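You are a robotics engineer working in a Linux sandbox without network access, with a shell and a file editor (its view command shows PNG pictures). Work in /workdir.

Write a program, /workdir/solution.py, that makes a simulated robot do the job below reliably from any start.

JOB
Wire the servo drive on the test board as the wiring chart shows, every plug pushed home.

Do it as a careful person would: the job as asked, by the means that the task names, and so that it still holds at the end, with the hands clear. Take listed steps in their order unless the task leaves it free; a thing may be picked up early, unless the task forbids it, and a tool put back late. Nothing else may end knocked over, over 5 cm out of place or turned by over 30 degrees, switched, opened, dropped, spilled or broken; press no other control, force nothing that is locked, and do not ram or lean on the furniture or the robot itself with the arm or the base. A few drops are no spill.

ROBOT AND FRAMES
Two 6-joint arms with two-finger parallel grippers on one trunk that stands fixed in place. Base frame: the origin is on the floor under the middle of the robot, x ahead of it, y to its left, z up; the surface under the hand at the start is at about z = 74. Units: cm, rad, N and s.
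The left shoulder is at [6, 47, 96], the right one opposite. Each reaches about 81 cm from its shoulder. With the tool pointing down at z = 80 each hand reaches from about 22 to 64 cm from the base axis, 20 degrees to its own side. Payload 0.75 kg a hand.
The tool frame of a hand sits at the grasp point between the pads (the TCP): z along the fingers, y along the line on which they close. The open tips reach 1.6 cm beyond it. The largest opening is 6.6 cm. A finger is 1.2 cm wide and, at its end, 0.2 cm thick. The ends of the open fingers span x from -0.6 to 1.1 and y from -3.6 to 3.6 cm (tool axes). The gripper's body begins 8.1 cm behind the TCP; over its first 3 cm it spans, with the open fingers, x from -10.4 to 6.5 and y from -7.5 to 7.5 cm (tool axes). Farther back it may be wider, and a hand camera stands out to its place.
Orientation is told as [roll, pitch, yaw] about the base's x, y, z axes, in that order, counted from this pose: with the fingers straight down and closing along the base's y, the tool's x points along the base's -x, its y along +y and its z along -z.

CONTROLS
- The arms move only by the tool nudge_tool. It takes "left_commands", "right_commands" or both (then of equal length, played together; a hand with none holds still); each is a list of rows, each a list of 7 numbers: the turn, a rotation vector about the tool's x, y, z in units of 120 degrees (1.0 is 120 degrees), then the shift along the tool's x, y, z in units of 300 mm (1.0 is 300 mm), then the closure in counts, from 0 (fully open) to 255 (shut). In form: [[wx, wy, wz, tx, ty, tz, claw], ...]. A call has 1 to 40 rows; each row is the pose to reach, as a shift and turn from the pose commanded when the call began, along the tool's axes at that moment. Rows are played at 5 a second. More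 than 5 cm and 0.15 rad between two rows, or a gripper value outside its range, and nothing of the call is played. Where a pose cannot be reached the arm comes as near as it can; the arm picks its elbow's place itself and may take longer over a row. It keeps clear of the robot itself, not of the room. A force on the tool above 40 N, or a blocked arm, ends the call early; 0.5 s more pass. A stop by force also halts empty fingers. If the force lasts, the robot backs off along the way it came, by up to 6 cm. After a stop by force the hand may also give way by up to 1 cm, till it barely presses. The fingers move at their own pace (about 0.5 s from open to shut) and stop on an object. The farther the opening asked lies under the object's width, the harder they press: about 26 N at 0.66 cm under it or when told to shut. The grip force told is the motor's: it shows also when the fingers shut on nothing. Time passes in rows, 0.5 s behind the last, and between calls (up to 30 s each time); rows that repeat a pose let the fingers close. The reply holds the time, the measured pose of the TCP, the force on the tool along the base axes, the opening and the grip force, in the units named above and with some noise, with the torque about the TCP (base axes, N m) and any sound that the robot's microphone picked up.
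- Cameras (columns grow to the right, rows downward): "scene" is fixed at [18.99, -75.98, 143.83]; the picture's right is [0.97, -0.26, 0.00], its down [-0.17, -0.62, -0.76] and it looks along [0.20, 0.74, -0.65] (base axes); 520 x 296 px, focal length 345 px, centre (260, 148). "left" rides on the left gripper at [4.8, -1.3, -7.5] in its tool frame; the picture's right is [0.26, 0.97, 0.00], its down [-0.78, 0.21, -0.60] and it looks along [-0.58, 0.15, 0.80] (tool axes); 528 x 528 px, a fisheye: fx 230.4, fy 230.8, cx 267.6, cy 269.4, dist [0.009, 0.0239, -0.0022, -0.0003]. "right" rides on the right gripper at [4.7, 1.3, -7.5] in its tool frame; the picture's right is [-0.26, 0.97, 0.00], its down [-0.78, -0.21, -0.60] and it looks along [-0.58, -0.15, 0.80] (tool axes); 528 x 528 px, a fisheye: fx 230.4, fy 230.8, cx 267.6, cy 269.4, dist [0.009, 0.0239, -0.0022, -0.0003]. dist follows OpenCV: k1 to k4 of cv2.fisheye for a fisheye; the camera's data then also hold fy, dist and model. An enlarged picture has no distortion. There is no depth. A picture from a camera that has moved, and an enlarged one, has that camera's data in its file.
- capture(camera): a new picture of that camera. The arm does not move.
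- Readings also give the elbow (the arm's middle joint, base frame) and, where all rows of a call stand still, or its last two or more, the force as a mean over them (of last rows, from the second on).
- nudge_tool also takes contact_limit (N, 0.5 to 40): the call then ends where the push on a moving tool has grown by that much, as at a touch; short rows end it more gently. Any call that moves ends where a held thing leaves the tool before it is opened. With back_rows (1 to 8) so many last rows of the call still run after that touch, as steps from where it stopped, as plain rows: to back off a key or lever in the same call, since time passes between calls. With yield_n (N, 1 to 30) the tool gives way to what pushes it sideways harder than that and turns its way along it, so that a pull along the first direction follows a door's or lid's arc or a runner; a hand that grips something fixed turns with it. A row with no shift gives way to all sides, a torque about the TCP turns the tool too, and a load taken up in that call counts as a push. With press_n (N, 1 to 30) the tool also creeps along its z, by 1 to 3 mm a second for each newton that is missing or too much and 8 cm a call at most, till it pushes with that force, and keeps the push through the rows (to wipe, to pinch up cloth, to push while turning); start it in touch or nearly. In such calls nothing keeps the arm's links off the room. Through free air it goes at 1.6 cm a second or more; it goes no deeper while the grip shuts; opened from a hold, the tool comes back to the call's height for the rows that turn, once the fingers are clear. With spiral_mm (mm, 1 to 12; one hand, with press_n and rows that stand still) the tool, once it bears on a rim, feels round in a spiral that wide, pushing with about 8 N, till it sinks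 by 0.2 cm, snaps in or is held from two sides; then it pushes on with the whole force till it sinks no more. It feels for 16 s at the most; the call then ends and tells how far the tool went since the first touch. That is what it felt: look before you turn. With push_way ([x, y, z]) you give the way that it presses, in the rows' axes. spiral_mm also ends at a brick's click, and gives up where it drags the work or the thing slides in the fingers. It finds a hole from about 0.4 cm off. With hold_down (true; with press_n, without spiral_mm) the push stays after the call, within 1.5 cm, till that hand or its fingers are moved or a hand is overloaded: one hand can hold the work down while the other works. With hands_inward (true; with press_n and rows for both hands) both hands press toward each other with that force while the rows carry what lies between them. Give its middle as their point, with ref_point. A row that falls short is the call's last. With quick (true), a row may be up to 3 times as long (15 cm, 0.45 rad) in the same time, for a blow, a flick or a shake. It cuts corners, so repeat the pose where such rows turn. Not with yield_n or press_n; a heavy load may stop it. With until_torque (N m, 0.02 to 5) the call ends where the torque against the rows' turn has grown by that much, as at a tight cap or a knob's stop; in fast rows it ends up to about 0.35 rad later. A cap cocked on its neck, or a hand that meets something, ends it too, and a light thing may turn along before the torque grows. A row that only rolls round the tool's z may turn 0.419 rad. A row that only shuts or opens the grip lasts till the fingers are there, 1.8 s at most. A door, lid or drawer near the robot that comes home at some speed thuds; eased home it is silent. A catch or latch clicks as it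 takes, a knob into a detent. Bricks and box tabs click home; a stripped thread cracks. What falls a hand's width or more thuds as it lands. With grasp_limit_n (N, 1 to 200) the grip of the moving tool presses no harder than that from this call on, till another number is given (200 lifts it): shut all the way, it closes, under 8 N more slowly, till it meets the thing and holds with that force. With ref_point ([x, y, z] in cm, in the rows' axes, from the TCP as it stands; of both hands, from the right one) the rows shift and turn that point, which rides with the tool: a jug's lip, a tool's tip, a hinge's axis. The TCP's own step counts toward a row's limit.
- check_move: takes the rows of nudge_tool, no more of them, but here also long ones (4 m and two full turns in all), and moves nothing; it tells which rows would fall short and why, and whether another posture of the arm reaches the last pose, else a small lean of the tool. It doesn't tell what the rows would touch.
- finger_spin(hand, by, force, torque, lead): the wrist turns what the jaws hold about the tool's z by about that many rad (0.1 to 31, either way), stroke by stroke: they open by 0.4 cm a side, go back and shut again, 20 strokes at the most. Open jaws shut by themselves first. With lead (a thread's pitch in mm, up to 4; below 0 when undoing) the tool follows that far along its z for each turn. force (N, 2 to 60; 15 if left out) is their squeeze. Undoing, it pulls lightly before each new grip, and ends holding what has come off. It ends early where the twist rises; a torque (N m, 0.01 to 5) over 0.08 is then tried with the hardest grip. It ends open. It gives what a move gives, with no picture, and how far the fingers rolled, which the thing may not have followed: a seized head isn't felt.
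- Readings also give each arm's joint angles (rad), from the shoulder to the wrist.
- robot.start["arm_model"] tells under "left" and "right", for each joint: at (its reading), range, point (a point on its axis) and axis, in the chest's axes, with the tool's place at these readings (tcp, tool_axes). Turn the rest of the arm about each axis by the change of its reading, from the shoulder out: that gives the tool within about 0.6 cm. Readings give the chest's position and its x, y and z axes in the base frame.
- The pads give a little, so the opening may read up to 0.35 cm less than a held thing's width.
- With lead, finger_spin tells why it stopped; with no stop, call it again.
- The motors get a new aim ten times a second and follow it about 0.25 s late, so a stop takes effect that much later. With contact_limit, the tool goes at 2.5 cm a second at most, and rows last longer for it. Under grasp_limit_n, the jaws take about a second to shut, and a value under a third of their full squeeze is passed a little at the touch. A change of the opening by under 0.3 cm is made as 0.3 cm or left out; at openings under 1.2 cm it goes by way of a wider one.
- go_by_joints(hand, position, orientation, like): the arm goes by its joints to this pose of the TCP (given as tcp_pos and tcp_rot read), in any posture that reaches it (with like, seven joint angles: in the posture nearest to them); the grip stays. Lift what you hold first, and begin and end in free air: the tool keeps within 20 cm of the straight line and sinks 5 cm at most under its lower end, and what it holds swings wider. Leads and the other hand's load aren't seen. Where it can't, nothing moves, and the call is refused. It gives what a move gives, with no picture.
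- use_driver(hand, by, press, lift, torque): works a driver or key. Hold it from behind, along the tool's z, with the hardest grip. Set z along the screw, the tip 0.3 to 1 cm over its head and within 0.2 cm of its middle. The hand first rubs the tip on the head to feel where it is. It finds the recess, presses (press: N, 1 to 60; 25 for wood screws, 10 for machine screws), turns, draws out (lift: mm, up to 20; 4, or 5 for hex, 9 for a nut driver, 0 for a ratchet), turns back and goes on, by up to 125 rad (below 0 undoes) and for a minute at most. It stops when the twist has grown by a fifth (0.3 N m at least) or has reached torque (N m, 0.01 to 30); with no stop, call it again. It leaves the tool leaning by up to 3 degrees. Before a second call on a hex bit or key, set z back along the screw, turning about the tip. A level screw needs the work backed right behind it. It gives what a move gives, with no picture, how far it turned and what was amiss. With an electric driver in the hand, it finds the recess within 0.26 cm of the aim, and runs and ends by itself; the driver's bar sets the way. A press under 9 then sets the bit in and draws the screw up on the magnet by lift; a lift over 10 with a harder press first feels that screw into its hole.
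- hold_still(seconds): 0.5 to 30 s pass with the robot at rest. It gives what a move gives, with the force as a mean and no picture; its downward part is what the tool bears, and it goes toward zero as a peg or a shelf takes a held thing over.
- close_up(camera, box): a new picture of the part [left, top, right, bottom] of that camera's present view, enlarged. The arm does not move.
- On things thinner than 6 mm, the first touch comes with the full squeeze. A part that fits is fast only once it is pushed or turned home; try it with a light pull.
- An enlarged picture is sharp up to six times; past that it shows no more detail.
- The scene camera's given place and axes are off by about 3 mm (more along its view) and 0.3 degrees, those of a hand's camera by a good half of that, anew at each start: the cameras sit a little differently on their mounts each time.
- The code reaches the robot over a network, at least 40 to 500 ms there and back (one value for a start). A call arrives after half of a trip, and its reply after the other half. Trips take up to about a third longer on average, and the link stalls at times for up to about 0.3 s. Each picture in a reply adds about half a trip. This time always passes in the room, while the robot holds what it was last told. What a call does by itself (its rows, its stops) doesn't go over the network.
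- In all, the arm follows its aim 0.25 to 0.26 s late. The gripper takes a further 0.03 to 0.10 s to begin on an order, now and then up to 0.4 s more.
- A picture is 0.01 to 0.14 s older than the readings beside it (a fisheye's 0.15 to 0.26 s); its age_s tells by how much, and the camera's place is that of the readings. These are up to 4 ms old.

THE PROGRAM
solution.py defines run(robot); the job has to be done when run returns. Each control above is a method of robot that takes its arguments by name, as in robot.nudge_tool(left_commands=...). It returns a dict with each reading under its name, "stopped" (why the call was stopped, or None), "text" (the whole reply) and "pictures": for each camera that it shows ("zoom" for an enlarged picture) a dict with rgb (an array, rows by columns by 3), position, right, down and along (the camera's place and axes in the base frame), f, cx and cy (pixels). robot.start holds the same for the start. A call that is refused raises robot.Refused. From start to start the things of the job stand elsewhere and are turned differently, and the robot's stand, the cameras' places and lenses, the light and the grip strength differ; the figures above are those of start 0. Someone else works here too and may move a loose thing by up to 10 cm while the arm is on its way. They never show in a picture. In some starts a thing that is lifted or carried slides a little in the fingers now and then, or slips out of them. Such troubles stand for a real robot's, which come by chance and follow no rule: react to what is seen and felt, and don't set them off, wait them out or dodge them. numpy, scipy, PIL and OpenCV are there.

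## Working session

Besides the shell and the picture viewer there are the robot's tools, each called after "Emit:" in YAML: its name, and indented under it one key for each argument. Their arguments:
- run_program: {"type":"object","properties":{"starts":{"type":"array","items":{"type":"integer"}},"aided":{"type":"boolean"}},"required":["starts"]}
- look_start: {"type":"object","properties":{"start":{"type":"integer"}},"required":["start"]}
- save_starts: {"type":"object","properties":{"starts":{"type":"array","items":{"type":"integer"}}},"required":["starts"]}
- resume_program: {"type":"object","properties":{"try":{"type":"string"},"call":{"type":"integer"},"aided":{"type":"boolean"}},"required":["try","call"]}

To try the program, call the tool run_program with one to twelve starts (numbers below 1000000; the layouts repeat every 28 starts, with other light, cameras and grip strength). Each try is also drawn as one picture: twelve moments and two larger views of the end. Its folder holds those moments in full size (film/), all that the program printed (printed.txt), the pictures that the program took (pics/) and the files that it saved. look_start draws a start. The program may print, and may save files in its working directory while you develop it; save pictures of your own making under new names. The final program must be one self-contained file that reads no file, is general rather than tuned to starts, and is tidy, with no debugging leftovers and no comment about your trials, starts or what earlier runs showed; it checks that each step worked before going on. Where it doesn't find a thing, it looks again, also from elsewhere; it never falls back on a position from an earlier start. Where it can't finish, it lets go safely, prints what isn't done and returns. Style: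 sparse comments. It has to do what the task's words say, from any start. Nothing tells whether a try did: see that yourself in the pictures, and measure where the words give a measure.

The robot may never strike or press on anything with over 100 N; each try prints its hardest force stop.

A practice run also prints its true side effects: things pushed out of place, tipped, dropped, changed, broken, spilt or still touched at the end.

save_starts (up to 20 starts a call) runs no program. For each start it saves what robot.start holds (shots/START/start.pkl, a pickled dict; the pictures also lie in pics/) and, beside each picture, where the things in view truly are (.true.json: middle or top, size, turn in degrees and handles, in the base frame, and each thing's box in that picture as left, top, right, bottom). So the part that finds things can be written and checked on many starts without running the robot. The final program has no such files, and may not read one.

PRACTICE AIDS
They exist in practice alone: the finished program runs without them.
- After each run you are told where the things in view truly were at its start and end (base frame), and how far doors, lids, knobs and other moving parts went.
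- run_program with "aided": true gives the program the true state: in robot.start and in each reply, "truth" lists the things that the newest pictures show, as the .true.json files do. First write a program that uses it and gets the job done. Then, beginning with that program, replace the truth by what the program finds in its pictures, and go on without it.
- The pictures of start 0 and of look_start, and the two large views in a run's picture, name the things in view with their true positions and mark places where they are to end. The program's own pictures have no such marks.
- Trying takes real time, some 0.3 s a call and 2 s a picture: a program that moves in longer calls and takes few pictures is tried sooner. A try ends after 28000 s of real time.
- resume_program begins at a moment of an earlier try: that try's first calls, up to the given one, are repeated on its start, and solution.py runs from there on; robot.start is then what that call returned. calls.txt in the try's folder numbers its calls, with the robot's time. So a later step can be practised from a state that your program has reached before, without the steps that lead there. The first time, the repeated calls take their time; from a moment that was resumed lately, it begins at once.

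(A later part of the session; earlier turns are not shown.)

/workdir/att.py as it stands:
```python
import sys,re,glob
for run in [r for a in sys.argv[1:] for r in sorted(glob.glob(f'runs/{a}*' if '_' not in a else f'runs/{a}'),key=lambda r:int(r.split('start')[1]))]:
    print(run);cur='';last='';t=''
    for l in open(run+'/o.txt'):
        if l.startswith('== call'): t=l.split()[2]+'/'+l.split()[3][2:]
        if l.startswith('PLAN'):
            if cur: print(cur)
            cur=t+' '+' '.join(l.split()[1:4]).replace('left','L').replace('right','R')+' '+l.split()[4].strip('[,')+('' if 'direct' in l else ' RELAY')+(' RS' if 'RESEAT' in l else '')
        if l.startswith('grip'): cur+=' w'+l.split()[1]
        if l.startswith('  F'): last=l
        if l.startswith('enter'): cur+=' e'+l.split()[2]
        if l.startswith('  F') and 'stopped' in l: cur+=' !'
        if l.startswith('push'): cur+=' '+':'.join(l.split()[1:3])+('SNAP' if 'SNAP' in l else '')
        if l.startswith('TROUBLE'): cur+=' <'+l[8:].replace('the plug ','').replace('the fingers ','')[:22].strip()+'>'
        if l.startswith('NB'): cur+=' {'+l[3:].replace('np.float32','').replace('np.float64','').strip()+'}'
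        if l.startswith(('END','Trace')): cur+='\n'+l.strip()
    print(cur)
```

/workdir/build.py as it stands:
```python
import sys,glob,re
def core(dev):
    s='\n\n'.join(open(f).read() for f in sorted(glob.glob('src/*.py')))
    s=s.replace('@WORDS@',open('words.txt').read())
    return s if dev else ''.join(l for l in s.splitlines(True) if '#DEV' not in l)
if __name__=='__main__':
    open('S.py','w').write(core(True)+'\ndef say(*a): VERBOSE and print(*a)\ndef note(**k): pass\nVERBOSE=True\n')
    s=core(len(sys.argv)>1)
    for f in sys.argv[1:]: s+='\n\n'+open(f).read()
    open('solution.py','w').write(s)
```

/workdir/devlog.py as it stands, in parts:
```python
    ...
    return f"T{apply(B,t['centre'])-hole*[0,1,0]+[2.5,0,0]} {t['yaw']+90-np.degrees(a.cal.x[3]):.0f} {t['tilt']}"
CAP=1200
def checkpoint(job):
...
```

```bash
cd /workdir && sed -i 's/^CAP=1200/CAP=1500/' devlog.py && python3 build.py devlog.py && python3 -c "import S" && (python3 -m pyflakes S.py 2>&1 | head)
```

```text
python3.13: No module named pyflakes
```

Emit:
run_program:
  starts: [8,9,10,11,12,13,14,15,16,17,18,19]
  aided: true

```text
start 8: the program ran to its end; ended at 983 s after 498 calls; force stops 1, the hardest at 40 N; side effects: none; picture: runs/023_start8/film.png
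truly, at the start (base frame, cm): black lead middle [40.7, 7.0, 74.3]; black plug middle [41.8, 26.3, 74.7], turned -3.0 degrees; black plug middle [39.5, -12.3, 74.7], turned 177.0 degrees; yellow lead middle [32.9, 2.0, 74.3]; yellow plug middle [30.5, 21.2, 74.7], turned 7.0 degrees; yellow plug middle [35.3, -17.1, 74.7], turned -172.0 degrees; blue lead middle [36.3, 13.2, 74.4]; blue plug middle [37.2, 32.6, 74.8], turned -3.0 degrees; blue plug middle [35.3, -6.1, 74.8], turned 179.0 degrees; green lead middle [31.3, -7.5, 74.4]; green plug middle [30.1, 12.0, 74.8], turned 3.0 degrees; green plug middle [32.3, -27.1, 74.8], turned -177.0 degrees; red lead middle [26.4, 9.7, 74.3]; red plug middle [27.0, 35.9, 74.8], turned -2.0 degrees; red plug middle [25.6, -16.4, 74.8], turned 179.0 degrees
truly, at the end (base frame, cm): black lead middle [36.2, 21.1, 76.1]; black plug middle [45.8, 29.5, 78.2], turned -90.0 degrees; black plug middle [45.8, 12.8, 78.2], turned -90.0 degrees; yellow lead middle [36.3, 17.4, 76.3]; yellow plug middle [45.8, 24.5, 78.2], turned -90.0 degrees; yellow plug middle [45.8, 8.2, 78.2], turned -89.0 degrees; blue lead middle [35.6, -10.8, 76.2]; blue plug middle [45.8, -5.6, 78.2], turned -90.0 degrees; blue plug middle [45.8, -15.5, 78.2], turned -90.0 degrees; green lead middle [36.8, -12.2, 77.0]; green plug middle [45.8, -1.0, 78.2], turned -91.0 degrees; green plug middle [45.8, -23.5, 78.3], turned -90.0 degrees; red lead middle [35.4, -14.4, 76.5]; red plug middle [45.8, 3.6, 78.2], turned -88.0 degrees; red plug middle [45.8, -32.0, 78.2], turned -91.0 degrees

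start 9: the program ran to its end; ended at 724 s after 419 calls; force stops 0; side effects: none; picture: runs/023_start9/film.png
truly, at the start (base frame, cm): black lead middle [41.2, 0.7, 74.3]; black plug middle [40.0, 20.0, 74.7], turned 2.0 degrees; black plug middle [43.8, -18.3, 74.7], turned -167.0 degrees; yellow lead middle [41.4, -21.0, 74.3]; yellow plug middle [43.8, -1.8, 74.7], turned -7.0 degrees; yellow plug middle [38.9, -40.1, 74.7], turned 173.0 degrees; blue lead middle [33.1, 3.1, 74.4]; blue plug middle [33.0, 22.5, 74.8], turned 0.0 degrees; blue plug middle [32.9, -16.2, 74.8], turned 180.0 degrees; green lead middle [28.2, -14.7, 74.4]; green plug middle [30.4, 4.8, 74.8], turned -7.0 degrees; green plug middle [25.6, -34.1, 74.8], turned 173.0 degrees; red lead middle [26.1, 0.8, 74.3]; red plug middle [29.0, 26.8, 74.8], turned -7.0 degrees; red plug middle [22.9, -25.2, 74.8], turned 173.0 degrees; wiring chart middle [69.6, -13.2, 87.3], turned -88.0 degrees
truly, at the end (base frame, cm): black lead middle [36.2, 10.9, 76.1]; black plug middle [45.8, 19.5, 78.3], turned -90.0 degrees; black plug middle [45.8, 2.8, 78.2], turned -90.0 degrees; yellow lead middle [36.1, 6.1, 76.2]; yellow plug middle [45.8, 14.5, 78.2], turned -90.0 degrees; yellow plug middle [45.8, -1.8, 78.1], turned -89.0 degrees; blue lead middle [35.6, -20.7, 76.2]; blue plug middle [45.8, -15.6, 78.2], turned -91.0 degrees; blue plug middle [45.8, -25.5, 78.2], turned -90.0 degrees; green lead middle [36.8, -22.3, 76.8]; green plug middle [45.8, -11.0, 78.2], turned -90.0 degrees; green plug middle [45.8, -33.5, 78.2], turned -90.0 degrees; red lead middle [35.5, -24.1, 76.3]; red plug middle [45.7, -6.3, 78.2], turned -92.0 degrees; red plug middle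 [45.8, -42.0, 78.2], turned -90.0 degrees; wiring chart middle [69.6, -13.2, 87.3], turned -88.0 degrees

start 10: the program ran to its end; ended at 763 s after 419 calls; force stops 1, the hardest at 40 N; side effects: none; picture: runs/023_start10/film.png
truly, at the start (base frame, cm): black lead middle [42.8, 3.2, 74.3]; black plug middle [41.9, 22.5, 74.7], turned 3.0 degrees; black plug middle [43.6, -16.0, 74.7], turned -177.0 degrees; yellow lead middle [38.5, -16.0, 74.3]; yellow plug middle [36.1, 3.2, 74.7], turned 7.0 degrees; yellow plug middle [40.8, -35.1, 74.7], turned -173.0 degrees; blue lead middle [32.5, 6.6, 74.4]; blue plug middle [33.2, 25.9, 74.8], turned -2.0 degrees; blue plug middle [31.6, -12.8, 74.8], turned 179.0 degrees; green lead middle [28.3, -19.2, 74.4]; green plug middle [24.9, -0.2, 74.8], turned 21.0 degrees; green plug middle [27.6, -38.8, 74.8], turned 176.0 degrees; red lead middle [31.4, 1.1, 74.3]; red plug middle [29.2, 27.2, 74.8], turned 4.0 degrees; red plug middle [33.2, -25.0, 74.8], turned -175.0 degrees
truly, at the end (base frame, cm): black lead middle [36.2, 15.9, 76.1]; black plug middle [45.8, 24.5, 78.2], turned -90.0 degrees; black plug middle [45.8, 7.8, 78.2], turned -89.0 degrees; yellow lead middle [36.1, 11.0, 76.2]; yellow plug middle [45.8, 19.5, 78.1], turned -90.0 degrees; yellow plug middle [45.7, 3.1, 78.1], turned -88.0 degrees; blue lead middle [35.6, -15.6, 76.1]; blue plug middle [45.8, -10.6, 78.2], turned -90.0 degrees; blue plug middle [45.8, -20.5, 78.2], turned -90.0 degrees; green lead middle [36.7, -17.4, 76.9]; green plug middle [45.8, -6.0, 78.2], turned -89.0 degrees; green plug middle [45.8, -28.5, 78.2], turned -90.0 degrees; red lead middle [35.6, -19.4, 76.5]; red plug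 middle [45.8, -1.4, 78.2], turned -90.0 degrees; red plug middle [45.8, -37.0, 78.2], turned -91.0 degrees

start 11: the program ran to its end; ended at 922 s after 593 calls; force stops 2, the hardest at 40 N; side effects: none; picture: runs/023_start11/film.png
truly, at the start (base frame, cm): black lead middle [45.8, 8.3, 74.3]; black plug middle [44.2, 27.6, 74.7], turned 4.0 degrees; black plug middle [47.3, -10.9, 74.7], turned -175.0 degrees; yellow lead middle [40.9, -9.8, 74.3]; yellow plug middle [43.2, 9.4, 74.7], turned -6.0 degrees; yellow plug middle [38.3, -28.9, 74.7], turned 172.0 degrees; blue lead middle [45.0, 0.1, 74.4]; blue plug middle [43.7, 19.4, 74.8], turned 4.0 degrees; blue plug middle [46.0, -19.2, 74.8], turned -177.0 degrees; green lead middle [34.5, -4.7, 74.4]; green plug middle [35.4, 14.9, 74.8], turned -3.0 degrees; green plug middle [33.3, -24.2, 74.8], turned 177.0 degrees; red lead middle [29.8, 7.7, 74.3]; red plug middle [29.6, 33.9, 74.8], turned 0.0 degrees; red plug middle [29.7, -18.4, 74.8], turned -180.0 degrees; wiring chart middle [73.2, 3.1, 87.3], turned -89.0 degrees
truly, at the end (base frame, cm): black lead middle [41.1, 21.2, 76.3]; black plug middle [50.7, 29.4, 78.2], turned -87.0 degrees; black plug middle [50.7, 12.8, 78.2], turned -90.0 degrees; yellow lead middle [41.2, 17.7, 76.5]; yellow plug middle [50.8, 24.5, 78.2], turned -90.0 degrees; yellow plug middle [50.8, 8.3, 78.2], turned -93.0 degrees; blue lead middle [40.8, -9.6, 76.6]; blue plug middle [50.8, -5.6, 78.2], turned 89.0 degrees; blue plug middle [50.8, -15.5, 78.3], turned -91.0 degrees; green lead middle [41.7, -12.3, 77.3]; green plug middle [50.8, -1.0, 78.2], turned -90.0 degrees; green plug middle [50.8, -23.5, 78.2], turned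 -91.0 degrees; red lead middle [40.4, -14.1, 76.6]; red plug middle [50.8, 3.6, 78.3], turned -89.0 degrees; red plug middle [50.8, -32.0, 78.2], turned -91.0 degrees

start 12: the program ran to its end; ended at 731 s after 437 calls; force stops 1, the hardest at 40 N; side effects: none; picture: runs/023_start12/film.png
truly, at the start (base frame, cm): black lead middle [40.8, 9.0, 74.3]; black plug middle [43.6, 28.1, 74.7], turned -9.0 degrees; black plug middle [37.9, -10.0, 74.7], turned 171.0 degrees; yellow lead middle [46.4, 4.7, 74.3]; yellow plug middle [48.8, 23.9, 74.7], turned -6.0 degrees; yellow plug middle [44.4, -14.4, 74.7], turned 173.0 degrees; blue lead middle [47.3, 19.4, 74.5]; blue plug middle [45.2, 38.6, 74.8], turned 5.0 degrees; blue plug middle [49.2, 0.2, 74.8], turned 179.0 degrees; green lead middle [37.9, -8.4, 74.7]; green plug middle [47.5, 8.0, 75.0], turned -48.0 degrees; green plug middle [35.8, -27.3, 74.8], turned -174.0 degrees; red lead middle [33.5, 16.2, 74.3]; red plug middle [36.5, 42.1, 74.8], turned -7.0 degrees; red plug middle [30.1, -9.8, 74.8], turned 173.0 degrees
truly, at the end (base frame, cm): black lead middle [41.7, 27.9, 76.3]; black plug middle [50.8, 34.4, 78.2], turned -88.0 degrees; black plug middle [50.8, 17.8, 78.2], turned -89.0 degrees; yellow lead middle [41.3, 21.4, 75.9]; yellow plug middle [50.8, 29.5, 78.1], turned -90.0 degrees; yellow plug middle [50.8, 13.2, 78.2], turned -90.0 degrees; blue lead middle [40.7, -5.8, 76.1]; blue plug middle [50.8, -0.6, 78.2], turned -90.0 degrees; blue plug middle [50.8, -10.5, 78.2], turned -89.0 degrees; green lead middle [42.0, -7.4, 76.3]; green plug middle [50.8, 4.0, 78.2], turned -89.0 degrees; green plug middle [50.8, -18.5, 78.2], turned -90.0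 degrees; red lead middle [40.5, -9.3, 76.3]; red plug middle [50.8, 8.6, 78.3], turned -89.0 degrees; red plug middle [50.8, -27.0, 78.2], turned -91.0 degrees; wiring chart middle [73.7, 13.2, 87.3], turned -89.0 degrees

start 13: the program ran to its end; ended at 776 s after 386 calls; force stops 0; side effects: none; picture: runs/023_start13/film.png
truly, at the start (base frame, cm): black lead middle [42.5, 9.9, 74.3]; black plug middle [42.6, 29.2, 74.7], turned -1.0 degrees; black plug middle [42.3, -9.3, 74.7], turned 179.0 degrees; yellow lead middle [34.5, -14.2, 74.3]; yellow plug middle [37.9, 4.8, 74.7], turned -10.0 degrees; yellow plug middle [31.1, -33.2, 74.7], turned 170.0 degrees; blue lead middle [35.7, 6.1, 74.4]; blue plug middle [37.9, 25.3, 74.8], turned -7.0 degrees; blue plug middle [33.1, -13.1, 74.8], turned 173.0 degrees; green lead middle [27.9, -17.6, 74.4]; green plug middle [30.1, 1.9, 74.8], turned -7.0 degrees; green plug middle [25.4, -37.0, 74.8], turned 173.0 degrees; red lead middle [26.1, 0.3, 74.3]; red plug middle [26.3, 26.5, 74.8], turned -1.0 degrees; red plug middle [25.6, -25.8, 74.8], turned 179.0 degrees; wiring chart middle [68.3, -8.6, 87.3], turned -90.0 degrees
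truly, at the end (base frame, cm): black lead middle [36.2, 16.0, 76.1]; black plug middle [45.8, 24.5, 78.2], turned -90.0 degrees; black plug middle [45.8, 7.8, 78.2], turned -90.0 degrees; yellow lead middle [36.1, 11.1, 76.3]; yellow plug middle [45.8, 19.5, 78.2], turned -90.0 degrees; yellow plug middle [45.8, 3.2, 78.2], turned -89.0 degrees; blue lead middle [35.6, -15.8, 76.2]; blue plug middle [45.8, -10.6, 78.2], turned -91.0 degrees; blue plug middle [45.8, -20.5, 78.2], turned -90.0 degrees; green lead middle [36.7, -17.2, 76.8]; green plug middle [45.7, -6.0, 78.2], turned -91.0 degrees; green plug middle [45.7, -28.5, 78.2], turned -91.0 degrees; red lead middle [35.5, -19.2, 76.4]; red plug middle [45.8, -1.4, 78.2], turned -90.0 degrees; red plug middle [45.8, -37.0, 78.2], turned -91.0 degrees; wiring chart middle [68.3, -8.6, 87.3], turned -90.0 degrees

start 14: the program ran to its end; ended at 749 s after 459 calls; force stops 3, the hardest at 40 N; side effects: none; picture: runs/023_start14/film.png
truly, at the start (base frame, cm): black lead middle [40.8, 2.2, 74.4]; black plug middle [38.0, 21.3, 74.7], turned 8.0 degrees; black plug middle [43.6, -16.9, 74.8], turned -171.0 degrees; yellow lead middle [41.6, -14.7, 74.3]; yellow plug middle [43.9, 4.5, 74.7], turned -7.0 degrees; yellow plug middle [39.1, -33.8, 74.7], turned 173.0 degrees; blue lead middle [29.8, -2.9, 74.4]; blue plug middle [27.3, 16.3, 74.8], turned 4.0 degrees; blue plug middle [32.1, -22.0, 74.8], turned -174.0 degrees; green lead middle [30.0, -10.0, 74.5]; green plug middle [32.3, 9.4, 74.8], turned -12.0 degrees; green plug middle [29.9, -29.5, 74.8], turned -178.0 degrees; red lead middle [25.3, 0.2, 74.3]; red plug middle [26.5, 26.3, 74.8], turned -3.0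 degrees; red plug middle [23.9, -26.0, 74.8], turned 177.0 degrees; wiring chart middle [69.0, -4.0, 87.3], turned -89.0 degrees
truly, at the end (base frame, cm): black lead middle [36.6, 18.1, 76.1]; black plug middle [45.8, 24.5, 78.2], turned -90.0 degrees; black plug middle [45.7, 7.9, 78.3], turned -93.0 degrees; yellow lead middle [36.1, 11.2, 76.2]; yellow plug middle [45.8, 19.5, 78.2], turned -91.0 degrees; yellow plug middle [45.8, 3.2, 78.2], turned -90.0 degrees; blue lead middle [35.5, -15.7, 76.3]; blue plug middle [45.7, -10.6, 78.3], turned -89.0 degrees; blue plug middle [45.8, -20.5, 78.2], turned -90.0 degrees; green lead middle [37.0, -17.2, 76.3]; green plug middle [45.8, -6.0, 78.3], turned -90.0 degrees; green plug middle [45.8, -28.5, 78.2], turned -90.0 degrees; red lead middle [35.5, -19.2, 76.6]; red plug middle [45.8, -1.4, 78.3], turned -90.0 degrees; red plug middle [45.8, -37.0, 78.2], turned -90.0 degrees

start 15: the program ran to its end; ended at 983 s after 546 calls; force stops 3, the hardest at 49 N; side effects: none; picture: runs/023_start15/film.png
truly, at the start (base frame, cm): black lead middle [40.0, 6.9, 74.3]; black plug middle [38.3, 26.1, 74.7], turned 5.0 degrees; black plug middle [41.6, -12.3, 74.7], turned -175.0 degrees; yellow lead middle [36.9, -18.7, 74.3]; yellow plug middle [35.6, 0.6, 74.7], turned 4.0 degrees; yellow plug middle [38.0, -38.0, 74.7], turned -176.0 degrees; blue lead middle [34.1, 10.5, 74.4]; blue plug middle [33.5, 29.9, 74.8], turned 1.0 degrees; blue plug middle [35.6, -8.7, 74.8], turned -171.0 degrees; green lead middle [31.1, -17.7, 74.4]; green plug middle [29.6, 1.9, 74.8], turned 4.0 degrees; green plug middle [32.3, -37.2, 74.8], turned -176.0 degrees; red lead middle [31.1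, 4.5, 74.3]; red plug middle [27.3, 30.4, 74.8], turned 8.0 degrees; red plug middle [34.6, -21.4, 74.8], turned -172.0 degrees
truly, at the end (base frame, cm): black lead middle [36.1, 16.5, 76.1]; black plug middle [45.8, 24.5, 78.2], turned -90.0 degrees; black plug middle [45.7, 7.8, 78.2], turned -91.0 degrees; yellow lead middle [36.4, 11.1, 76.3]; yellow plug middle [45.8, 19.4, 78.2], turned -88.0 degrees; yellow plug middle [45.8, 3.2, 78.2], turned -89.0 degrees; blue lead middle [38.3, -21.2, 78.7]; blue plug middle [45.8, -10.7, 78.2], turned 92.0 degrees; blue plug middle [45.6, -20.5, 78.2], turned -89.0 degrees; green lead middle [37.2, -17.7, 76.1]; green plug middle [45.8, -6.0, 78.2], turned -90.0 degrees; green plug middle [45.8, -28.5, 78.2], turned -89.0 degrees; red lead middle [36.0, -20.1, 75.8]; red plug middle [45.7, -1.4, 78.2], turned -90.0 degrees; red plug middle [45.8, -37.0, 78.2], turned -90.0 degrees

start 16: the program ran to its end; ended at 837 s after 490 calls; force stops 1, the hardest at 40 N; side effects: none; picture: runs/023_start16/film.png
truly, at the start (base frame, cm): black lead middle [40.9, 9.8, 74.3]; black plug middle [40.0, 29.1, 74.7], turned 2.0 degrees; black plug middle [41.7, -9.5, 74.7], turned -178.0 degrees; yellow lead middle [38.6, -8.1, 74.3]; yellow plug middle [39.1, 11.2, 74.7], turned -2.0 degrees; yellow plug middle [38.0, -27.4, 74.7], turned 178.0 degrees; blue lead middle [35.5, 8.7, 74.4]; blue plug middle [35.5, 28.1, 74.8], turned 0.0 degrees; blue plug middle [35.3, -10.6, 74.8], turned 180.0 degrees; green lead middle [28.2, -10.8, 74.4]; green plug middle [27.6, 8.8, 74.8], turned 1.0 degrees; green plug middle [28.5, -30.4, 74.8], turned -179.0 degrees; red lead middle [24.3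, 5.7, 74.3]; red plug middle [24.7, 31.8, 74.8], turned -1.0 degrees; red plug middle [23.7, -20.5, 74.8], turned 179.0 degrees; wiring chart middle [68.9, -5.4, 87.3], turned -90.0 degrees
truly, at the end (base frame, cm): black lead middle [36.1, 15.5, 76.8]; black plug middle [45.8, 24.5, 78.2], turned -89.0 degrees; black plug middle [45.7, 7.8, 78.2], turned -90.0 degrees; yellow lead middle [36.1, 11.1, 76.1]; yellow plug middle [45.7, 19.5, 78.2], turned -91.0 degrees; yellow plug middle [45.8, 3.2, 78.2], turned -90.0 degrees; blue lead middle [36.1, -17.0, 76.0]; blue plug middle [45.8, -10.6, 78.2], turned -91.0 degrees; blue plug middle [45.8, -20.5, 78.2], turned -90.0 degrees; green lead middle [40.0, -16.2, 77.2]; green plug middle [45.8, -28.4, 78.2], turned 87.0 degrees; green plug middle [45.8, -6.0, 78.2], turned 90.0 degrees; red lead middle [36.6, -20.4, 75.9]; red plug middle [45.8, -1.4, 78.2], turned -91.0 degrees; red plug middle [45.8, -37.0, 78.2], turned -91.0 degrees; wiring chart middle [68.9, -5.4, 87.3], turned -90.0 degrees

start 17: the program ran to its end; ended at 742 s after 442 calls; force stops 0; side effects: none; picture: runs/023_start17/film.png
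truly, at the start (base frame, cm): black lead middle [46.1, 19.5, 74.3]; black plug middle [47.1, 38.7, 74.7], turned -4.0 degrees; black plug middle [46.1, 0.2, 74.7], turned -177.0 degrees; yellow lead middle [43.8, 9.9, 74.3]; yellow plug middle [43.1, 29.2, 74.7], turned 2.0 degrees; yellow plug middle [44.4, -9.4, 74.7], turned -177.0 degrees; blue lead middle [40.7, 23.5, 74.4]; blue plug middle [42.1, 42.8, 74.8], turned -5.0 degrees; blue plug middle [38.9, 4.3, 74.8], turned 175.0 degrees; green lead middle [29.2, 2.7, 74.4]; green plug middle [27.8, 22.2, 74.8], turned 4.0 degrees; green plug middle [30.3, -16.9, 74.8], turned -176.0 degrees; red lead middle [35.8, 17.3, 74.3]; red plug middle [32.8, 43.3, 74.8], turned 6.0 degrees; red plug middle [38.4, -8.7, 74.8], turned -174.0 degrees; wiring chart middle [73.1, 11.0, 87.3], turned -90.0 degrees
truly, at the end (base frame, cm): black lead middle [41.1, 30.9, 76.4]; black plug middle [50.8, 39.5, 78.2], turned -90.0 degrees; black plug middle [50.8, 22.7, 78.2], turned -88.0 degrees; yellow lead middle [41.2, 26.1, 76.1]; yellow plug middle [50.8, 34.5, 78.2], turned -90.0 degrees; yellow plug middle [50.8, 18.2, 78.2], turned -89.0 degrees; blue lead middle [40.6, -0.7, 76.0]; blue plug middle [50.8, 4.4, 78.2], turned -90.0 degrees; blue plug middle [50.7, -5.5, 78.2], turned -90.0 degrees; green lead middle [41.8, -2.4, 76.8]; green plug middle [50.8, 9.0, 78.3], turned -89.0 degrees; green plug middle [50.8, -13.5, 78.2], turned -90.0 degrees; red lead middle [40.5, -4.4, 76.2]; red plug middle [50.7, 13.6, 78.2], turned -89.0 degrees; red plug middle [50.8, -22.0, 78.2], turned -91.0 degrees; wiring chart middle [73.1, 11.0, 87.3], turned -90.0 degrees

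start 18: the program ran to its end; ended at 1523 s after 798 calls; force stops 8, the hardest at 48 N; side effects: none; picture: runs/023_start18/film.png
truly, at the start (base frame, cm): black lead middle [39.3, -5.3, 74.3]; black plug middle [36.6, 13.8, 74.8], turned 11.0 degrees; black plug middle [40.8, -24.5, 74.7], turned -176.0 degrees; yellow lead middle [29.6, -13.9, 74.3]; yellow plug middle [28.1, 5.4, 74.7], turned 4.0 degrees; yellow plug middle [31.1, -33.1, 74.7], turned -176.0 degrees; blue lead middle [37.4, 4.8, 74.3]; blue plug middle [39.7, 24.1, 74.8], turned -7.0 degrees; blue plug middle [34.6, -14.3, 74.8], turned 171.0 degrees; green lead middle [29.3, -24.4, 74.6]; green plug middle [37.3, -6.8, 74.9], turned -33.0 degrees; green plug middle [25.6, -43.4, 74.8], turned 177.0 degrees; red lead middle [25.0, -1.0, 74.3]; red plug middle [24.9, 25.1, 74.8], turned 0.0 degrees; red plug middle [24.8, -27.2, 74.8], turned 180.0 degrees
truly, at the end (base frame, cm): black lead middle [36.2, 11.0, 76.1]; black plug middle [45.8, 19.5, 78.2], turned -90.0 degrees; black plug middle [45.8, 2.8, 78.2], turned -90.0 degrees; yellow lead middle [36.4, 5.1, 76.3]; yellow plug middle [45.8, 14.5, 78.2], turned -90.0 degrees; yellow plug middle [45.7, -1.9, 78.1], turned -88.0 degrees; blue lead middle [39.4, -20.4, 74.6]; blue plug middle [44.0, -1.9, 74.8], turned -5.0 degrees; blue plug middle [28.4, -31.1, 74.8], turned 70.0 degrees; green lead middle [30.9, -27.8, 77.2]; green plug middle [31.8, -20.8, 74.8], turned -60.0 degrees; green plug middle [45.8, -33.4, 78.2], turned -93.0 degrees; red lead middle [25.0, -1.0, 74.3]; red plug middle [24.9, 25.1, 74.8], turned 0.0 degrees; red plug middle [24.8, -27.2, 74.8], turned 180.0 degrees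; wiring chart middle [69.0, -9.3, 87.3], turned -90.0 degrees
Not done: the red lead is not home in a LAMP socket.
Not done: the red lead is not home in a LAMP socket.
Not done: the blue lead is not home in a PEDAL socket.
Not done: the blue lead is not home in a PEDAL socket.

start 19: the program ran to its end; ended at 1137 s after 682 calls; force stops 2, the hardest at 54 N; side effects: none; picture: runs/023_start19/film.png
truly, at the start (base frame, cm): black lead middle [42.3, 11.0, 74.3]; black plug middle [43.4, 30.2, 74.7], turned -4.0 degrees; black plug middle [41.0, -8.3, 74.7], turned 176.0 degrees; yellow lead middle [40.3, -16.5, 74.3]; yellow plug middle [36.8, 2.5, 74.7], turned 10.0 degrees; yellow plug middle [43.7, -35.5, 74.7], turned -170.0 degrees; blue lead middle [31.8, -0.1, 74.4]; blue plug middle [30.1, 19.1, 74.8], turned 4.0 degrees; blue plug middle [33.1, -19.4, 74.8], turned -176.0 degrees; green lead middle [27.2, -15.8, 74.4]; green plug middle [28.1, 3.7, 74.8], turned -3.0 degrees; green plug middle [26.0, -35.4, 74.8], turned 177.0 degrees; red lead middle [24.1, -1.7, 74.3]; red plug middle [23.9, 24.4, 74.8], turned 0.0 degrees; red plug middle [24.0, -27.9, 74.8], turned -180.0 degrees
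truly, at the end (base frame, cm): black lead middle [36.3, 16.5, 76.1]; black plug middle [45.8, 24.5, 78.3], turned -90.0 degrees; black plug middle [45.8, 7.8, 78.2], turned -90.0 degrees; yellow lead middle [36.1, 11.2, 76.2]; yellow plug middle [45.8, 19.5, 78.2], turned -89.0 degrees; yellow plug middle [45.8, 3.2, 78.2], turned -90.0 degrees; blue lead middle [35.6, -15.7, 76.1]; blue plug middle [45.8, -10.6, 78.2], turned -90.0 degrees; blue plug middle [45.8, -20.5, 78.2], turned -90.0 degrees; green lead middle [36.8, -17.2, 76.8]; green plug middle [45.7, -6.0, 78.2], turned -91.0 degrees; green plug middle [45.8, -28.5, 78.2], turned -90.0 degrees; red lead middle [35.5, -19.2, 76.4]; red plug middle [45.8, -1.4, 78.3], turned -89.0 degrees; red plug middle [45.8, -37.0, 78.2], turned -90.0 degrees; wiring chart middle [68.5, -5.2, 87.3], turned -89.0 degrees
```

```bash
cd /workdir && cp -r src src_023 && python3 att.py 023 | cut -c1-170; grep -l Traceback runs/023*/o.txt
```

```text
runs/023_start8
27/68 black 25.87 L 0.5 w2.14 e0.36 27:1.25SNAP
59/132 black 9.2 L 0.5 w2.07 e0.38 15:1.02SNAP
85/185 yellow 20.87 L 0.5 <another lead lies over>
102/223 yellow 20.87 L TOW w0.24
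118/260 yellow 20.87 L 0.5 w1.5 e0.39 21:0.92SNAP
149/323 yellow 4.6 L 0.5 <came down on something>
167/364 yellow 4.6 L TOW w0.2
183/401 yellow 4.6 L 0.4 w1.5 e0.37 15:0.91SNAP
213/463 blue -19.12 R 0.4 w1.46 {draw -38 0} e0.5 18:1.14SNAP
242/519 blue -9.2 R 0.5 w1.46 e0.32 18:1.11SNAP
273/579 green -27.09 R 0.5 w1.46 {draw -38 0} e0.33 ! 37:1.38
311/651 green -27.09 R 0.6 RS
316/657 green -27.09 R 0.5 w1.46 e0.38 24:1.29SNAP
352/724 green -4.6 R 0.5 w1.46 e0.44 15:0.97SNAP
382/782 red -35.53 R 0.5 w1.43 e0.17 e0.32 24:1.32SNAP
427/865 red 0.0 L 0.72 w1.46 e0.48 18:1.19SNAP
END t=982 calls 498
runs/023_start9
27/58 black 25.87 L 0.4 w2.08 e0.33 21:1.16SNAP
57/112 black 9.2 L 0.6 w2.12 e0.41 15:1.0SNAP
86/164 yellow 20.87 R 0.5 RELAY w1.48
104/199 yellow 20.87 L 0.5 w1.48 e0.56 15:1.07SNAP
134/252 yellow 4.6 R 0.6 w1.48 e0.37 21:0.93SNAP
166/308 blue -19.12 R 0.5 w1.46 {draw -38 0} e0.33 21:1.07SNAP
201/371 blue -9.2 R 0.5 w1.46 e0.44 18:1.04SNAP
233/425 green -27.09 R 0.5 w1.46 {draw -38 0} e0.33 15:0.96SNAP
265/481 green -4.6 R 0.4 w1.46 e0.36 18:1.05SNAP
296/532 red -35.53 R 0.5 RELAY w1.46
316/568 red -35.53 R 0.5 w1.44 {draw -51 0} e0.33 18:0.96SNAP
348/624 red 0.0 R 0.5 w1.44 e0.42 15:0.82SNAP
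END t=724 calls 419
runs/023_start10
27/63 black 25.87 L 0.5 w2.08 e0.42 21:1.05SNAP
57/118 black 9.2 L 0.5 w2.08 e0.47 21:1.08SNAP
90/181 yellow 20.87 L 0.3 w1.48 e0.39 21:0.92SNAP
120/237 yellow 4.6 L 0.5 w1.48 e0.38 18:0.8SNAP
152/298 blue -19.12 R 0.5 w1.48 {draw -38 0} e0.53 15:0.97SNAP
182/355 blue -9.2 R 0.5 w1.44 e0.33 15:1.1SNAP
213/414 green -27.09 R 0.5 w1.44 {draw -38 0} e0.3 24:1.12SNAP
245/472 green -4.6 R 0.72 w1.44 e0.03 e-0.03 e0.54 ! 37:0.88
297/564 green -4.6 R 0.6 RS w1.44 18:1.21SNAP
314/590 red -35.53 R 0.5 w1.44 {draw -51 0} e0.35 21:0.98SNAP
350/655 red 0.0 R 0.6 w1.44 e0.42 15:1.0SNAP
END t=762 calls 419
runs/023_start11
27/58 black 25.87 L 0.4 w2.08 e0.14 e0.41 18:0.96SNAP
65/117 black 9.2 L 0.4 w2.14 e0.07 e0.16 e-0.0 e-0.02 e0.22 e-0.01 <does not go in>
136/227 black 9.2 L 0.5 w2.11 e0.32 21:0.97SNAP
167/279 yellow 20.87 L 0.4 w1.49 e0.31 24:0.92SNAP
200/333 yellow 4.6 L 0.5 w1.49 e0.42 15:0.89SNAP {search [(0.98)]}
231/386 blue -19.12 L TOW w0.22
251/425 blue -19.12 R 0.0 RELAY w1.46
271/460 blue -19.12 R 0.4 w1.46 {draw -38 0} e0.4 24:1.0SNAP
306/518 blue -9.2 R 0.6 w1.46 e0.48 18:1.11SNAP
339/572 green -27.09 R 0.5 w1.46 {draw -38 0} e0.48 24:1.09SNAP
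374/627 green -4.6 R 0.72 w1.46 e0.48 18:1.06SNAP
406/677 red -35.53 R 0.5 w1.46 {draw -51 0} e0.49 21:1.04SNAP
441/736 red 0.0 L 0.5 w1.46 e0.49 ! 27:1.11SNAP {not home yellow 20.87}
522/836 yellow 20.87 L 0.4 RS
526/839 yellow 20.87 L 0.5 w1.49 e0.34 15:0.96SNAP
END t=922 calls 593
runs/023_start12
27/61 blue -19.12 R 0.0 RELAY w1.49
45/97 yellow 20.87 L 0.5 w1.51 e0.35 21:0.88SNAP
78/154 yellow 4.6 L 0.5 w1.51 e0.35 18:0.98SNAP
107/204 blue -19.12 R 0.5 w1.49 {draw -38 0} e0.35 21:1.13SNAP
139/256 blue -9.2 R 0.72 w1.49 e0.46 ! 24:1.06SNAP
172/310 green -27.09 R 0.5 w1.46 e0.3 21:1.04SNAP
207/368 green -4.6 L 0.6 w1.46 e0.43 21:1.05SNAP {search [(0.7)]}
239/420 black 25.87 L 0.4 w2.16 {draw 47 0} e0.37 24:1.02SNAP
274/476 black 9.2 L 0.4 <another lead lies over>
291/505 black 9.2 L TOW w0.24
307/536 black 9.2 L 0.5 w2.11 e0.31 18:1.04SNAP
337/588 red -35.53 R 0.5 w1.46 {draw -51 0} e0.45 21:1.05SNAP
368/637 red 0.0 L 0.5 w1.49 e0.31 15:1.04SNAP
END t=731 calls 437
runs/023_start13
27/69 black 25.87 L 0.5 w2.13 e0.43 15:1.07SNAP
54/124 black 9.2 L 0.4 w2.09 e0.48 15:1.02SNAP
84/186 yellow 20.87 L 0.4 w1.48 e0.32 18:0.83SNAP
112/241 yellow 4.6 L 0.5 w1.48 e0.34 15:0.79SNAP
142/304 blue -19.12 R 0.5 w1.44 {draw -38 0} e0.41 18:1.05SNAP
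172/366 blue -9.2 R 0.5 w1.44 e0.45 18:0.93SNAP
204/427 green -27.09 R 0.72 w1.44 e0.42 15:0.89SNAP
234/488 green -4.6 R 0.5 w1.44 e0.31 18:0.85SNAP
266/553 red -35.53 R 0.5 w1.44 {draw -51 0} e0.41 18:0.99SNAP
298/618 red 0.0 R 0.3 RELAY w1.44
318/659 red 0.0 R 0.72 w1.44 e0.4 15:0.99SNAP
END t=775 calls 386
runs/023_start14
27/57 black 25.87 L 0.5 w2.08 e0.33 18:1.02SNAP
57/109 black 9.2 L 0.5 w2.12 e0.06 e0.45 18:0.94SNAP
95/168 yellow 20.87 L 0.3 w1.48 <stopped in row 3 (left>
122/214 yellow 20.87 L TOW w0.24
138/247 yellow 20.87 L 0.5 w1.52 e0.31 15:0.9SNAP
167/301 yellow 4.6 L 0.5 w1.52 e0.35 18:0.97SNAP
196/350 green -27.09 R 0.5 w1.48 {draw -38 0} e0.4 18:0.97SNAP
225/396 green -4.6 R 0.5 w1.48 e0.42 15:1.01SNAP
256/447 blue -19.12 R 0.5 w1.48 {draw -47 0} e0.38 15:1.04SNAP
287/501 blue -9.2 R 0.3 w1.48 e0.51 ! 18:0.99SNAP
320/556 red -35.53 R 0.5 w1.48 {draw -51 0} e-0.01 e0.02 e0.3 ! 27:0.85
372/634 red -35.53 R 0.72 RS w1.44 37:1.12SNAP
390/654 red 0.0 R 0.5 w1.48 e0.5 12:1.01SNAP
END t=748 calls 459
runs/023_start15
27/60 black 25.87 L 0.5 w2.1 e0.32 18:1.09SNAP
56/114 black 9.2 L 0.5 w2.1 e0.32 18:0.99SNAP
87/170 yellow 20.87 L 0.15 w1.57 e0.31 21:0.97SNAP
116/227 yellow 4.6 L 0.5 <another lead lies over>
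133/261 yellow 4.6 L TOW w0.24
149/295 yellow 4.6 L 0.5 w1.5 e0.32 24:1.01SNAP
183/356 blue -19.12 L 0.15 RELAY <another lead lies over>
200/393 blue -19.12 L TOW w0.21
216/424 blue -19.12 L 0.4 RELAY w1.44
234/462 blue -19.12 R 0.4 w1.47 {draw -38 0} e0.4 18:1.13SNAP
263/515 blue -9.2 R 0.5 w1.47 e0.43 21:1.11SNAP
296/572 green -27.09 R 0.5 w1.44 {draw -38 0} e0.37 18:0.95SNAP
328/629 green -4.6 R 0.4 w1.47 e0.42 15:0.98SNAP
359/683 red -35.53 R 0.5 w1.47 {draw -51 0} <stopped in row 8 (righ>
388/734 red -35.53 R TOW w0.21 <stopped in row 5 (righ>
415/781 red -35.53 R 0.5 w1.44 {draw -51 0} e-0.1 e0.35 37:2.14
457/851 red -35.53 R 0.5 RS w1.44 27:1.26SNAP
476/878 red 0.0 R 0.6 w1.47 e0.45 15:0.95SNAP
END t=982 calls 546
runs/023_start16
27/58 black 25.87 L 0.4 w2.06 e0.32 21:1.12SNAP
59/114 black 9.2 L 0.5 w2.06 e0.33 18:0.98SNAP
88/163 yellow 20.87 L 0.5 w1.5 e0.41 12:0.74SNAP
115/210 yellow 4.6 L 0.5 <another lead lies over>
132/243 yellow 4.6 L TOW w0.32
148/276 yellow 4.6 L 0.5 w1.5 e0.35 15:0.9SNAP
178/330 blue -19.12 R 0.3 w1.47 {draw -38 0} e0.49 18:1.08SNAP
209/382 blue -9.2 R 0.4 w1.44 e0.46 21:1.11SNAP {search [(0.95)]}
243/436 green -27.09 R 0.5 w1.47 e0.36 18:0.93SNAP {search []}
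277/492 green -4.6 R TOW w0.0 {search []}
306/539 green -4.6 R TOW w0.0
337/589 green -4.6 R TOW w0.24
355/623 green -4.6 R 0.5 w1.47 e0.48 15:1.1SNAP
387/680 red -35.53 R 0.5 w1.44 {draw -51 0} e0.47 15:0.98SNAP
420/743 red 0.0 R 0.6 w1.44 e0.45 18:1.08SNAP
END t=837 calls 490
runs/023_start17
27/58 black 25.87 L 0.4 w2.08 e-0.02 e0.3 24:1.07SNAP
65/118 black 9.2 L 0.5 w2.11 e0.45 18:0.99SNAP
96/171 yellow 20.87 L 0.3 w1.49 e0.33 24:0.9SNAP
127/222 yellow 4.6 L 0.5 w1.49 e0.34 15:0.92SNAP
155/271 blue -19.12 L 0.5 RELAY <another lead lies over>
172/303 blue -19.12 L TOW w0.26
188/334 blue -19.12 L 0.5 RELAY w1.45
206/369 blue -19.12 R 0.5 w1.45 {draw -38 0} e0.39 15:0.89SNAP
237/425 blue -9.2 L 0.72 w1.45 e0.42 21:1.08SNAP
269/478 green -27.09 R 0.5 w1.45 {draw -38 0} e0.4 24:1.01SNAP
303/534 green -4.6 L 0.5 w1.45 e0.55 21:1.11SNAP
337/589 red -35.53 R 0.5 w1.49 {draw -51 0} e0.34 21:0.93SNAP
370/644 red 0.0 L 0.5 w1.45 e0.34 21:0.96SNAP
END t=742 calls 442
runs/023_start18
27/62 black 25.87 L 0.5 w2.12 e0.35 18:1.2SNAP
54/112 black 9.2 L 0.6 w2.11 e0.49 12:0.9SNAP
81/162 yellow 20.87 L 0.5 w1.49 e0.17 e0.3 18:0.96SNAP
120/230 yellow 4.6 R 0.72 w1.49 e0.36 18:0.91SNAP
149/282 green -27.09 R 0.5 w1.46 {draw -38 0} e0.34 18:1.01SNAP
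181/341 green -4.6 R 0.5 w1.6 e0.61 12:2.01
211/400 green -4.6 R 0.6 RS
215/404 green -4.6 R 0.5 w1.3 <did not close on alone>
237/444 green -4.6 R 0.5 w1.31 e0.45 24:1.03SNAP
268/493 blue -19.12 R 0.15 <another lead lies over> <the cord is out of rea>
302/560 blue -19.12 R 0.15 w1.48 {draw -47 0} <stopped in row 23 (rig> <stopped in row 4 (righ> <stopped in row 3 (righ>
348/640 blue -19.12 R TOW w0.29
364/670 blue -19.12 R TOW w0.0
382/704 blue -19.12 R 0.5 <came down on something>
402/745 blue -19.12 R TOW w0.0
418/776 blue -19.12 R 0.5 <came down on something>
438/817 blue -19.12 R TOW w0.0
454/847 red -35.53 R 0.5 <another lead lies over>
473/883 red -35.53 R TOW w0.0
489/915 red -35.53 R 0.5 <another lead lies over>
508/952 red -35.53 R TOW w0.0
524/983 red -35.53 R 0.5 <another lead lies over>
543/1019 red -35.53 R TOW w0.0
559/1051 red -35.53 R 0.5 <came down on something>
579/1089 red -35.53 R TOW w0.0
595/1121 red -35.53 R 0.5 <came down on something>
615/1159 blue -19.12 R 0.5 <came down on something>
633/1198 blue -19.12 R TOW w0.0
649/1229 blue -19.12 R 0.5 <came down on something>
669/1271 blue -19.12 R TOW w0.0
685/1301 blue -19.12 R 0.5 <came down on something>
705/1343 red -35.53 R TOW w0.0
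721/1374 red -35.53 R 0.5 <came down on something>
741/1414 red -35.53 R TOW w0.0
757/1445 red -35.53 R 0.5 <came down on something>
777/1484 red -35.53 R TOW w0.0
END t=1523 calls 798
runs/023_start19
27/60 black 25.87 L 0.5 w2.3 e0.19 e0.23 e0.26 ! 37:0.68
81/142 black 25.87 L 0.5 RS
86/146 black 25.87 L 0.5 <is not where it was se>
104/175 black 25.87 L 0.5 <is not where it was se>
121/206 black 25.87 L TOW w0.29
137/235 black 25.87 L 0.5 <is not where it was se>
156/269 black 25.87 L 0.5 <is not where it was se>
173/300 black 25.87 L TOW w0.29
189/330 black 25.87 L 0.5 <is not where it was se>
206/361 black 25.87 L 0.5 <is not where it was se>
223/391 yellow 20.87 L 0.15 w1.49 e-0.16 e-0.19 e-0.18 e-0.2 e-0.2 e-0.18 <does not go in>
288/495 yellow 20.87 L 0.5 <is not where it was se>
305/525 yellow 20.87 L TOW w0.18
321/556 yellow 20.87 L 0.5 w1.49 e0.36 15:0.84SNAP
350/604 yellow 4.6 L 0.5 w1.48 e0.32 21:0.9SNAP
380/654 blue -19.12 R 0.5 w1.46 {draw -38 0} e0.36 15:0.94SNAP
411/707 blue -9.2 R 0.5 w1.46 e0.51 15:1.11SNAP
443/761 green -27.09 R 0.5 w1.46 {draw -38 0} e0.41 15:1.01SNAP
473/810 green -4.6 R 0.72 w1.46 e0.49 12:0.93SNAP
504/864 red -35.53 R 0.72 w1.44 e0.46 18:1.14SNAP
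534/914 red 0.0 R 0.5 w1.42 e0.44 15:1.09SNAP
565/966 black 25.87 L TOW w0.22
583/1001 black 25.87 L 0.4 w2.11 {draw 47 0} e0.38 18:1.05SNAP
612/1046 black 9.2 L 0.5 w2.09 e0.35 18:0.95SNAP
END t=1136 calls 682
```

```bash
cd /workdir && awk '/== call 181/,/== call 402/' runs/023_start18/o.txt | cut -c1-200 | grep -v '^  run\|^  along' | head -90
```

```text
== call 181 t=341 cpu=46 home 5
  [('red', 2, np.int64(0)), ('green', 1, np.int64(0)), ('blue', 2, np.int64(0))] [-10.93  -1.52] False
   effort -4.6 0.0 0.0
PLAN green -4.6 right [0.5, 0, 0, -0.55, 1.3, 0.0] direct
close [ 0.11 -0.07 -0.11  0.   -0.   -0.01] [np.float32(1.09)]
down [ 0.2   0.09  0.05  0.    0.01 -0.  ] dz -0.14 [0.71 0.69 4.5 ] None
grip 1.6 None
EXP 46.9
in hand [-0.13 -0.08  0.13 -0.   -0.02  0.01] 0.86 0 1.58
  in [-0.01 -0.14 -0.02] T[-0.64 -0.61 -0.07] -3 93
  E4 [ 0.61 -0.62  0.06] [2. 1. 1.] T[-0.35 -1.01  1.03] -35 130 
enter 4 0.61
  F12 [ 2.01 -1.54  0.34] [-1.09 -1.44  0.31] [ 3. -2.  1.] T[ 0.55 -1.92  1.63] -51 156 0 
push 12 2.01 
== call 211 t=400 cpu=50 home 5
PLAN green -4.6 right [0.6, 0.0, 0.0, -0.55, 1.3, 0.0] direct RESEAT
examine green -4.6 False [ 0.09  0.    0.01 -0.    0.   -0.  ] 0.03 1 T[-0.65 -1.31 -2.37] -9 100
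== call 215 t=404 cpu=50 home 5
  [('red', 2, np.int64(0)), ('green', 1, np.int64(0)), ('blue', 2, np.int64(0))] [-2.47 -5.77] False
   effort -4.6 0.0 0.0
PLAN green -4.6 right [0.5, 0, 0, -0.55, 1.3, 0.0] direct
close [ 0.27  0.02  0.02 -0.    0.    0.02] [np.float32(0.74)]
down [ 0.26  0.06 -0.24  0.    0.01 -0.01] dz 0.09 [-2.72 -1.88  6.9 ] None
grip 1.3 None
TROUBLE the fingers did not close on the plug alone 
== call 237 t=444 cpu=54 home 5
  [('red', 2, np.int64(0)), ('green', 1, np.int64(0)), ('blue', 2, np.int64(0))] [-2.47 -6.02] False
   effort -4.6 0.0 0.0
PLAN green -4.6 right [0.5, 0, 0, -0.55, 1.3, 0.0] direct
close [ 0.21  0.12  0.03 -0.   -0.    0.05] [np.float32(0.76)]
down [ 0.03 -0.12 -0.14  0.    0.    0.  ] dz 0.1 [-2.8   0.12  8.1 ] None
grip 1.31 None
EXP 47.1
in hand [-0.78 -0.02  1.02 -0.   -0.2   0.05] 0.84 0 1.31
  in [ 0.03 -0.01 -0.1 ] T[-0.64 -0.52 -0.17] -3 91
  E4 [ 0.1   0.02 -0.06] [ 3. -6. -1.] T[-0.54 -0.52 -0.17] -3 91 
  E8 [0.21 0.05 0.  ] [ 6. -7.  0.] T[-0.44 -0.52 -0.07] -3 91 
  E12 [ 0.45  0.05 -0.01] [10. -8.  1.] T[-0.14 -0.52 -0.07] -4 91 
enter 12 0.45
  F12 [ 0.55  0.08 -0.04] [-2.55  0.09 -0.03] [15. -2. -1.] T[-0.14 -0.52 -0.07] -4 91 0 
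  F15 [ 0.59  0.09 -0.03] [-2.51  0.1  -0.02] [18. -3.  0.] T[-0.04 -0.52 -0.07] -4 91 1 
  F18 [ 0.63  0.1  -0.03] [-2.47  0.12 -0.  ] [17. -6.  1.] T[-0.04 -0.52 -0.07] -4 91 2 
  F21 [ 0.91  0.12 -0.01] [-2.19  0.14  0.  ] [17. -5.  3.] T[ 0.26 -0.52 -0.07] -4 91 5 
  F24 [ 1.03  0.12 -0.01] [-2.07  0.11  0.01] [27.  2.  3.] T[ 0.36 -0.53 -0.07] -3 91 6 ['heard: snap']
push 24 1.03 SNAP
== call 268 t=493 cpu=57 home 6
  [('red', 2, np.int64(0)), ('blue', 2, np.int64(0))] [-8.93 -6.9 ] False
   effort -19.12 0.87 0.0
PLAN blue -19.12 right [0.15, 0, 0, -0.55, 1.3, 0.0] direct
close [-0.06  0.02 -0.09 -0.   -0.   -0.03] [np.float32(1.23)]
TROUBLE another lead lies over the plug 
== call 287 t=535 cpu=60 home 6
  [('red', 2, np.int64(0)), ('blue', 2, np.int64(0))] [-8.83 -6.83] False
TROUBLE the cord is out of reach 
== call 302 t=560 cpu=64 home 6
  [('red', 2, np.int64(0)), ('blue', 2, np.int64(0))] [-8.83 -6.83] False
   effort -19.12 0.87 0.0
PLAN blue -19.12 right [0.15, 0, 0, -0.55, 1.3, 0.0] direct
close [-0.   -0.   -0.07 -0.   -0.   -0.01] [np.float32(1.22)]
down [ 0.1   0.   -0.09 -0.    0.   -0.  ] dz 0.08 [-8.76 -7.53  4.7 ] None
grip 1.48 None
NB draw -47 0
TROUBLE stopped in row 23 (right hand): the force on the tool passed its limit at 40 N (the readings are from after the stop); the commanded pose is now the measured one 
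== call 327 t=614 cpu=67 home 6
TROUBLE stopped in row 4 (right hand): the force on the tool passed its limit at 48 N (the readings are from after the stop); the commanded pose is now the measured one 
== call 337 t=626 cpu=67 home 6
TROUBLE stopped in row 3 (right hand): the force on the tool passed its limit at 42 N (the readings are from after the stop); the commanded pose is now the measured one 
== call 348 t=640 cpu=68 home 6
  [('red', 2, np.int64(0)), ('blue', 2, np.int64(0))] [-12.58 -10.56] False
PLAN blue -19.12 right [TOW direct [ -6.53 -13.45] 0.61 [ -5.47 -11.55] end [-12.58 -10.56]
grip 0.29 None 0.0 1.0089073
== call 364 t=670 cpu=70 home 6
  [('red', 2, np.int64(0)), ('blue', 2, np.int64(0))] [-18.58 -24.59] True
PLAN blue -19.12 right [TOW direct [-13.28 -25.98] 0.36 [5.28 8.98] end [-18.58 -24.59]
grip 0.0 None 0.0 0.91302043
== call 382 t=704 cpu=73 home 6
  [('red', 2, np.int64(0)), ('blue', 2, np.int64(0))] [-18.58 -24.84] True
   effort -19.12 0.0 0.0
PLAN blue -19.12 right [0.5, 0, 0, -0.55, 1.3, 0.0] direct
close [ 0.01  0.07 -0.04  0.   -0.01  0.  ] [np.float32(1.24)]
down [-1.49  0.4  -3.32 -0.02  0.    0.02] dz 3.63 [-0.21 -1.3   4.4 ] None
TROUBLE the fingers came down on something 
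== call 402 t=745 cpu=76 home 6
```

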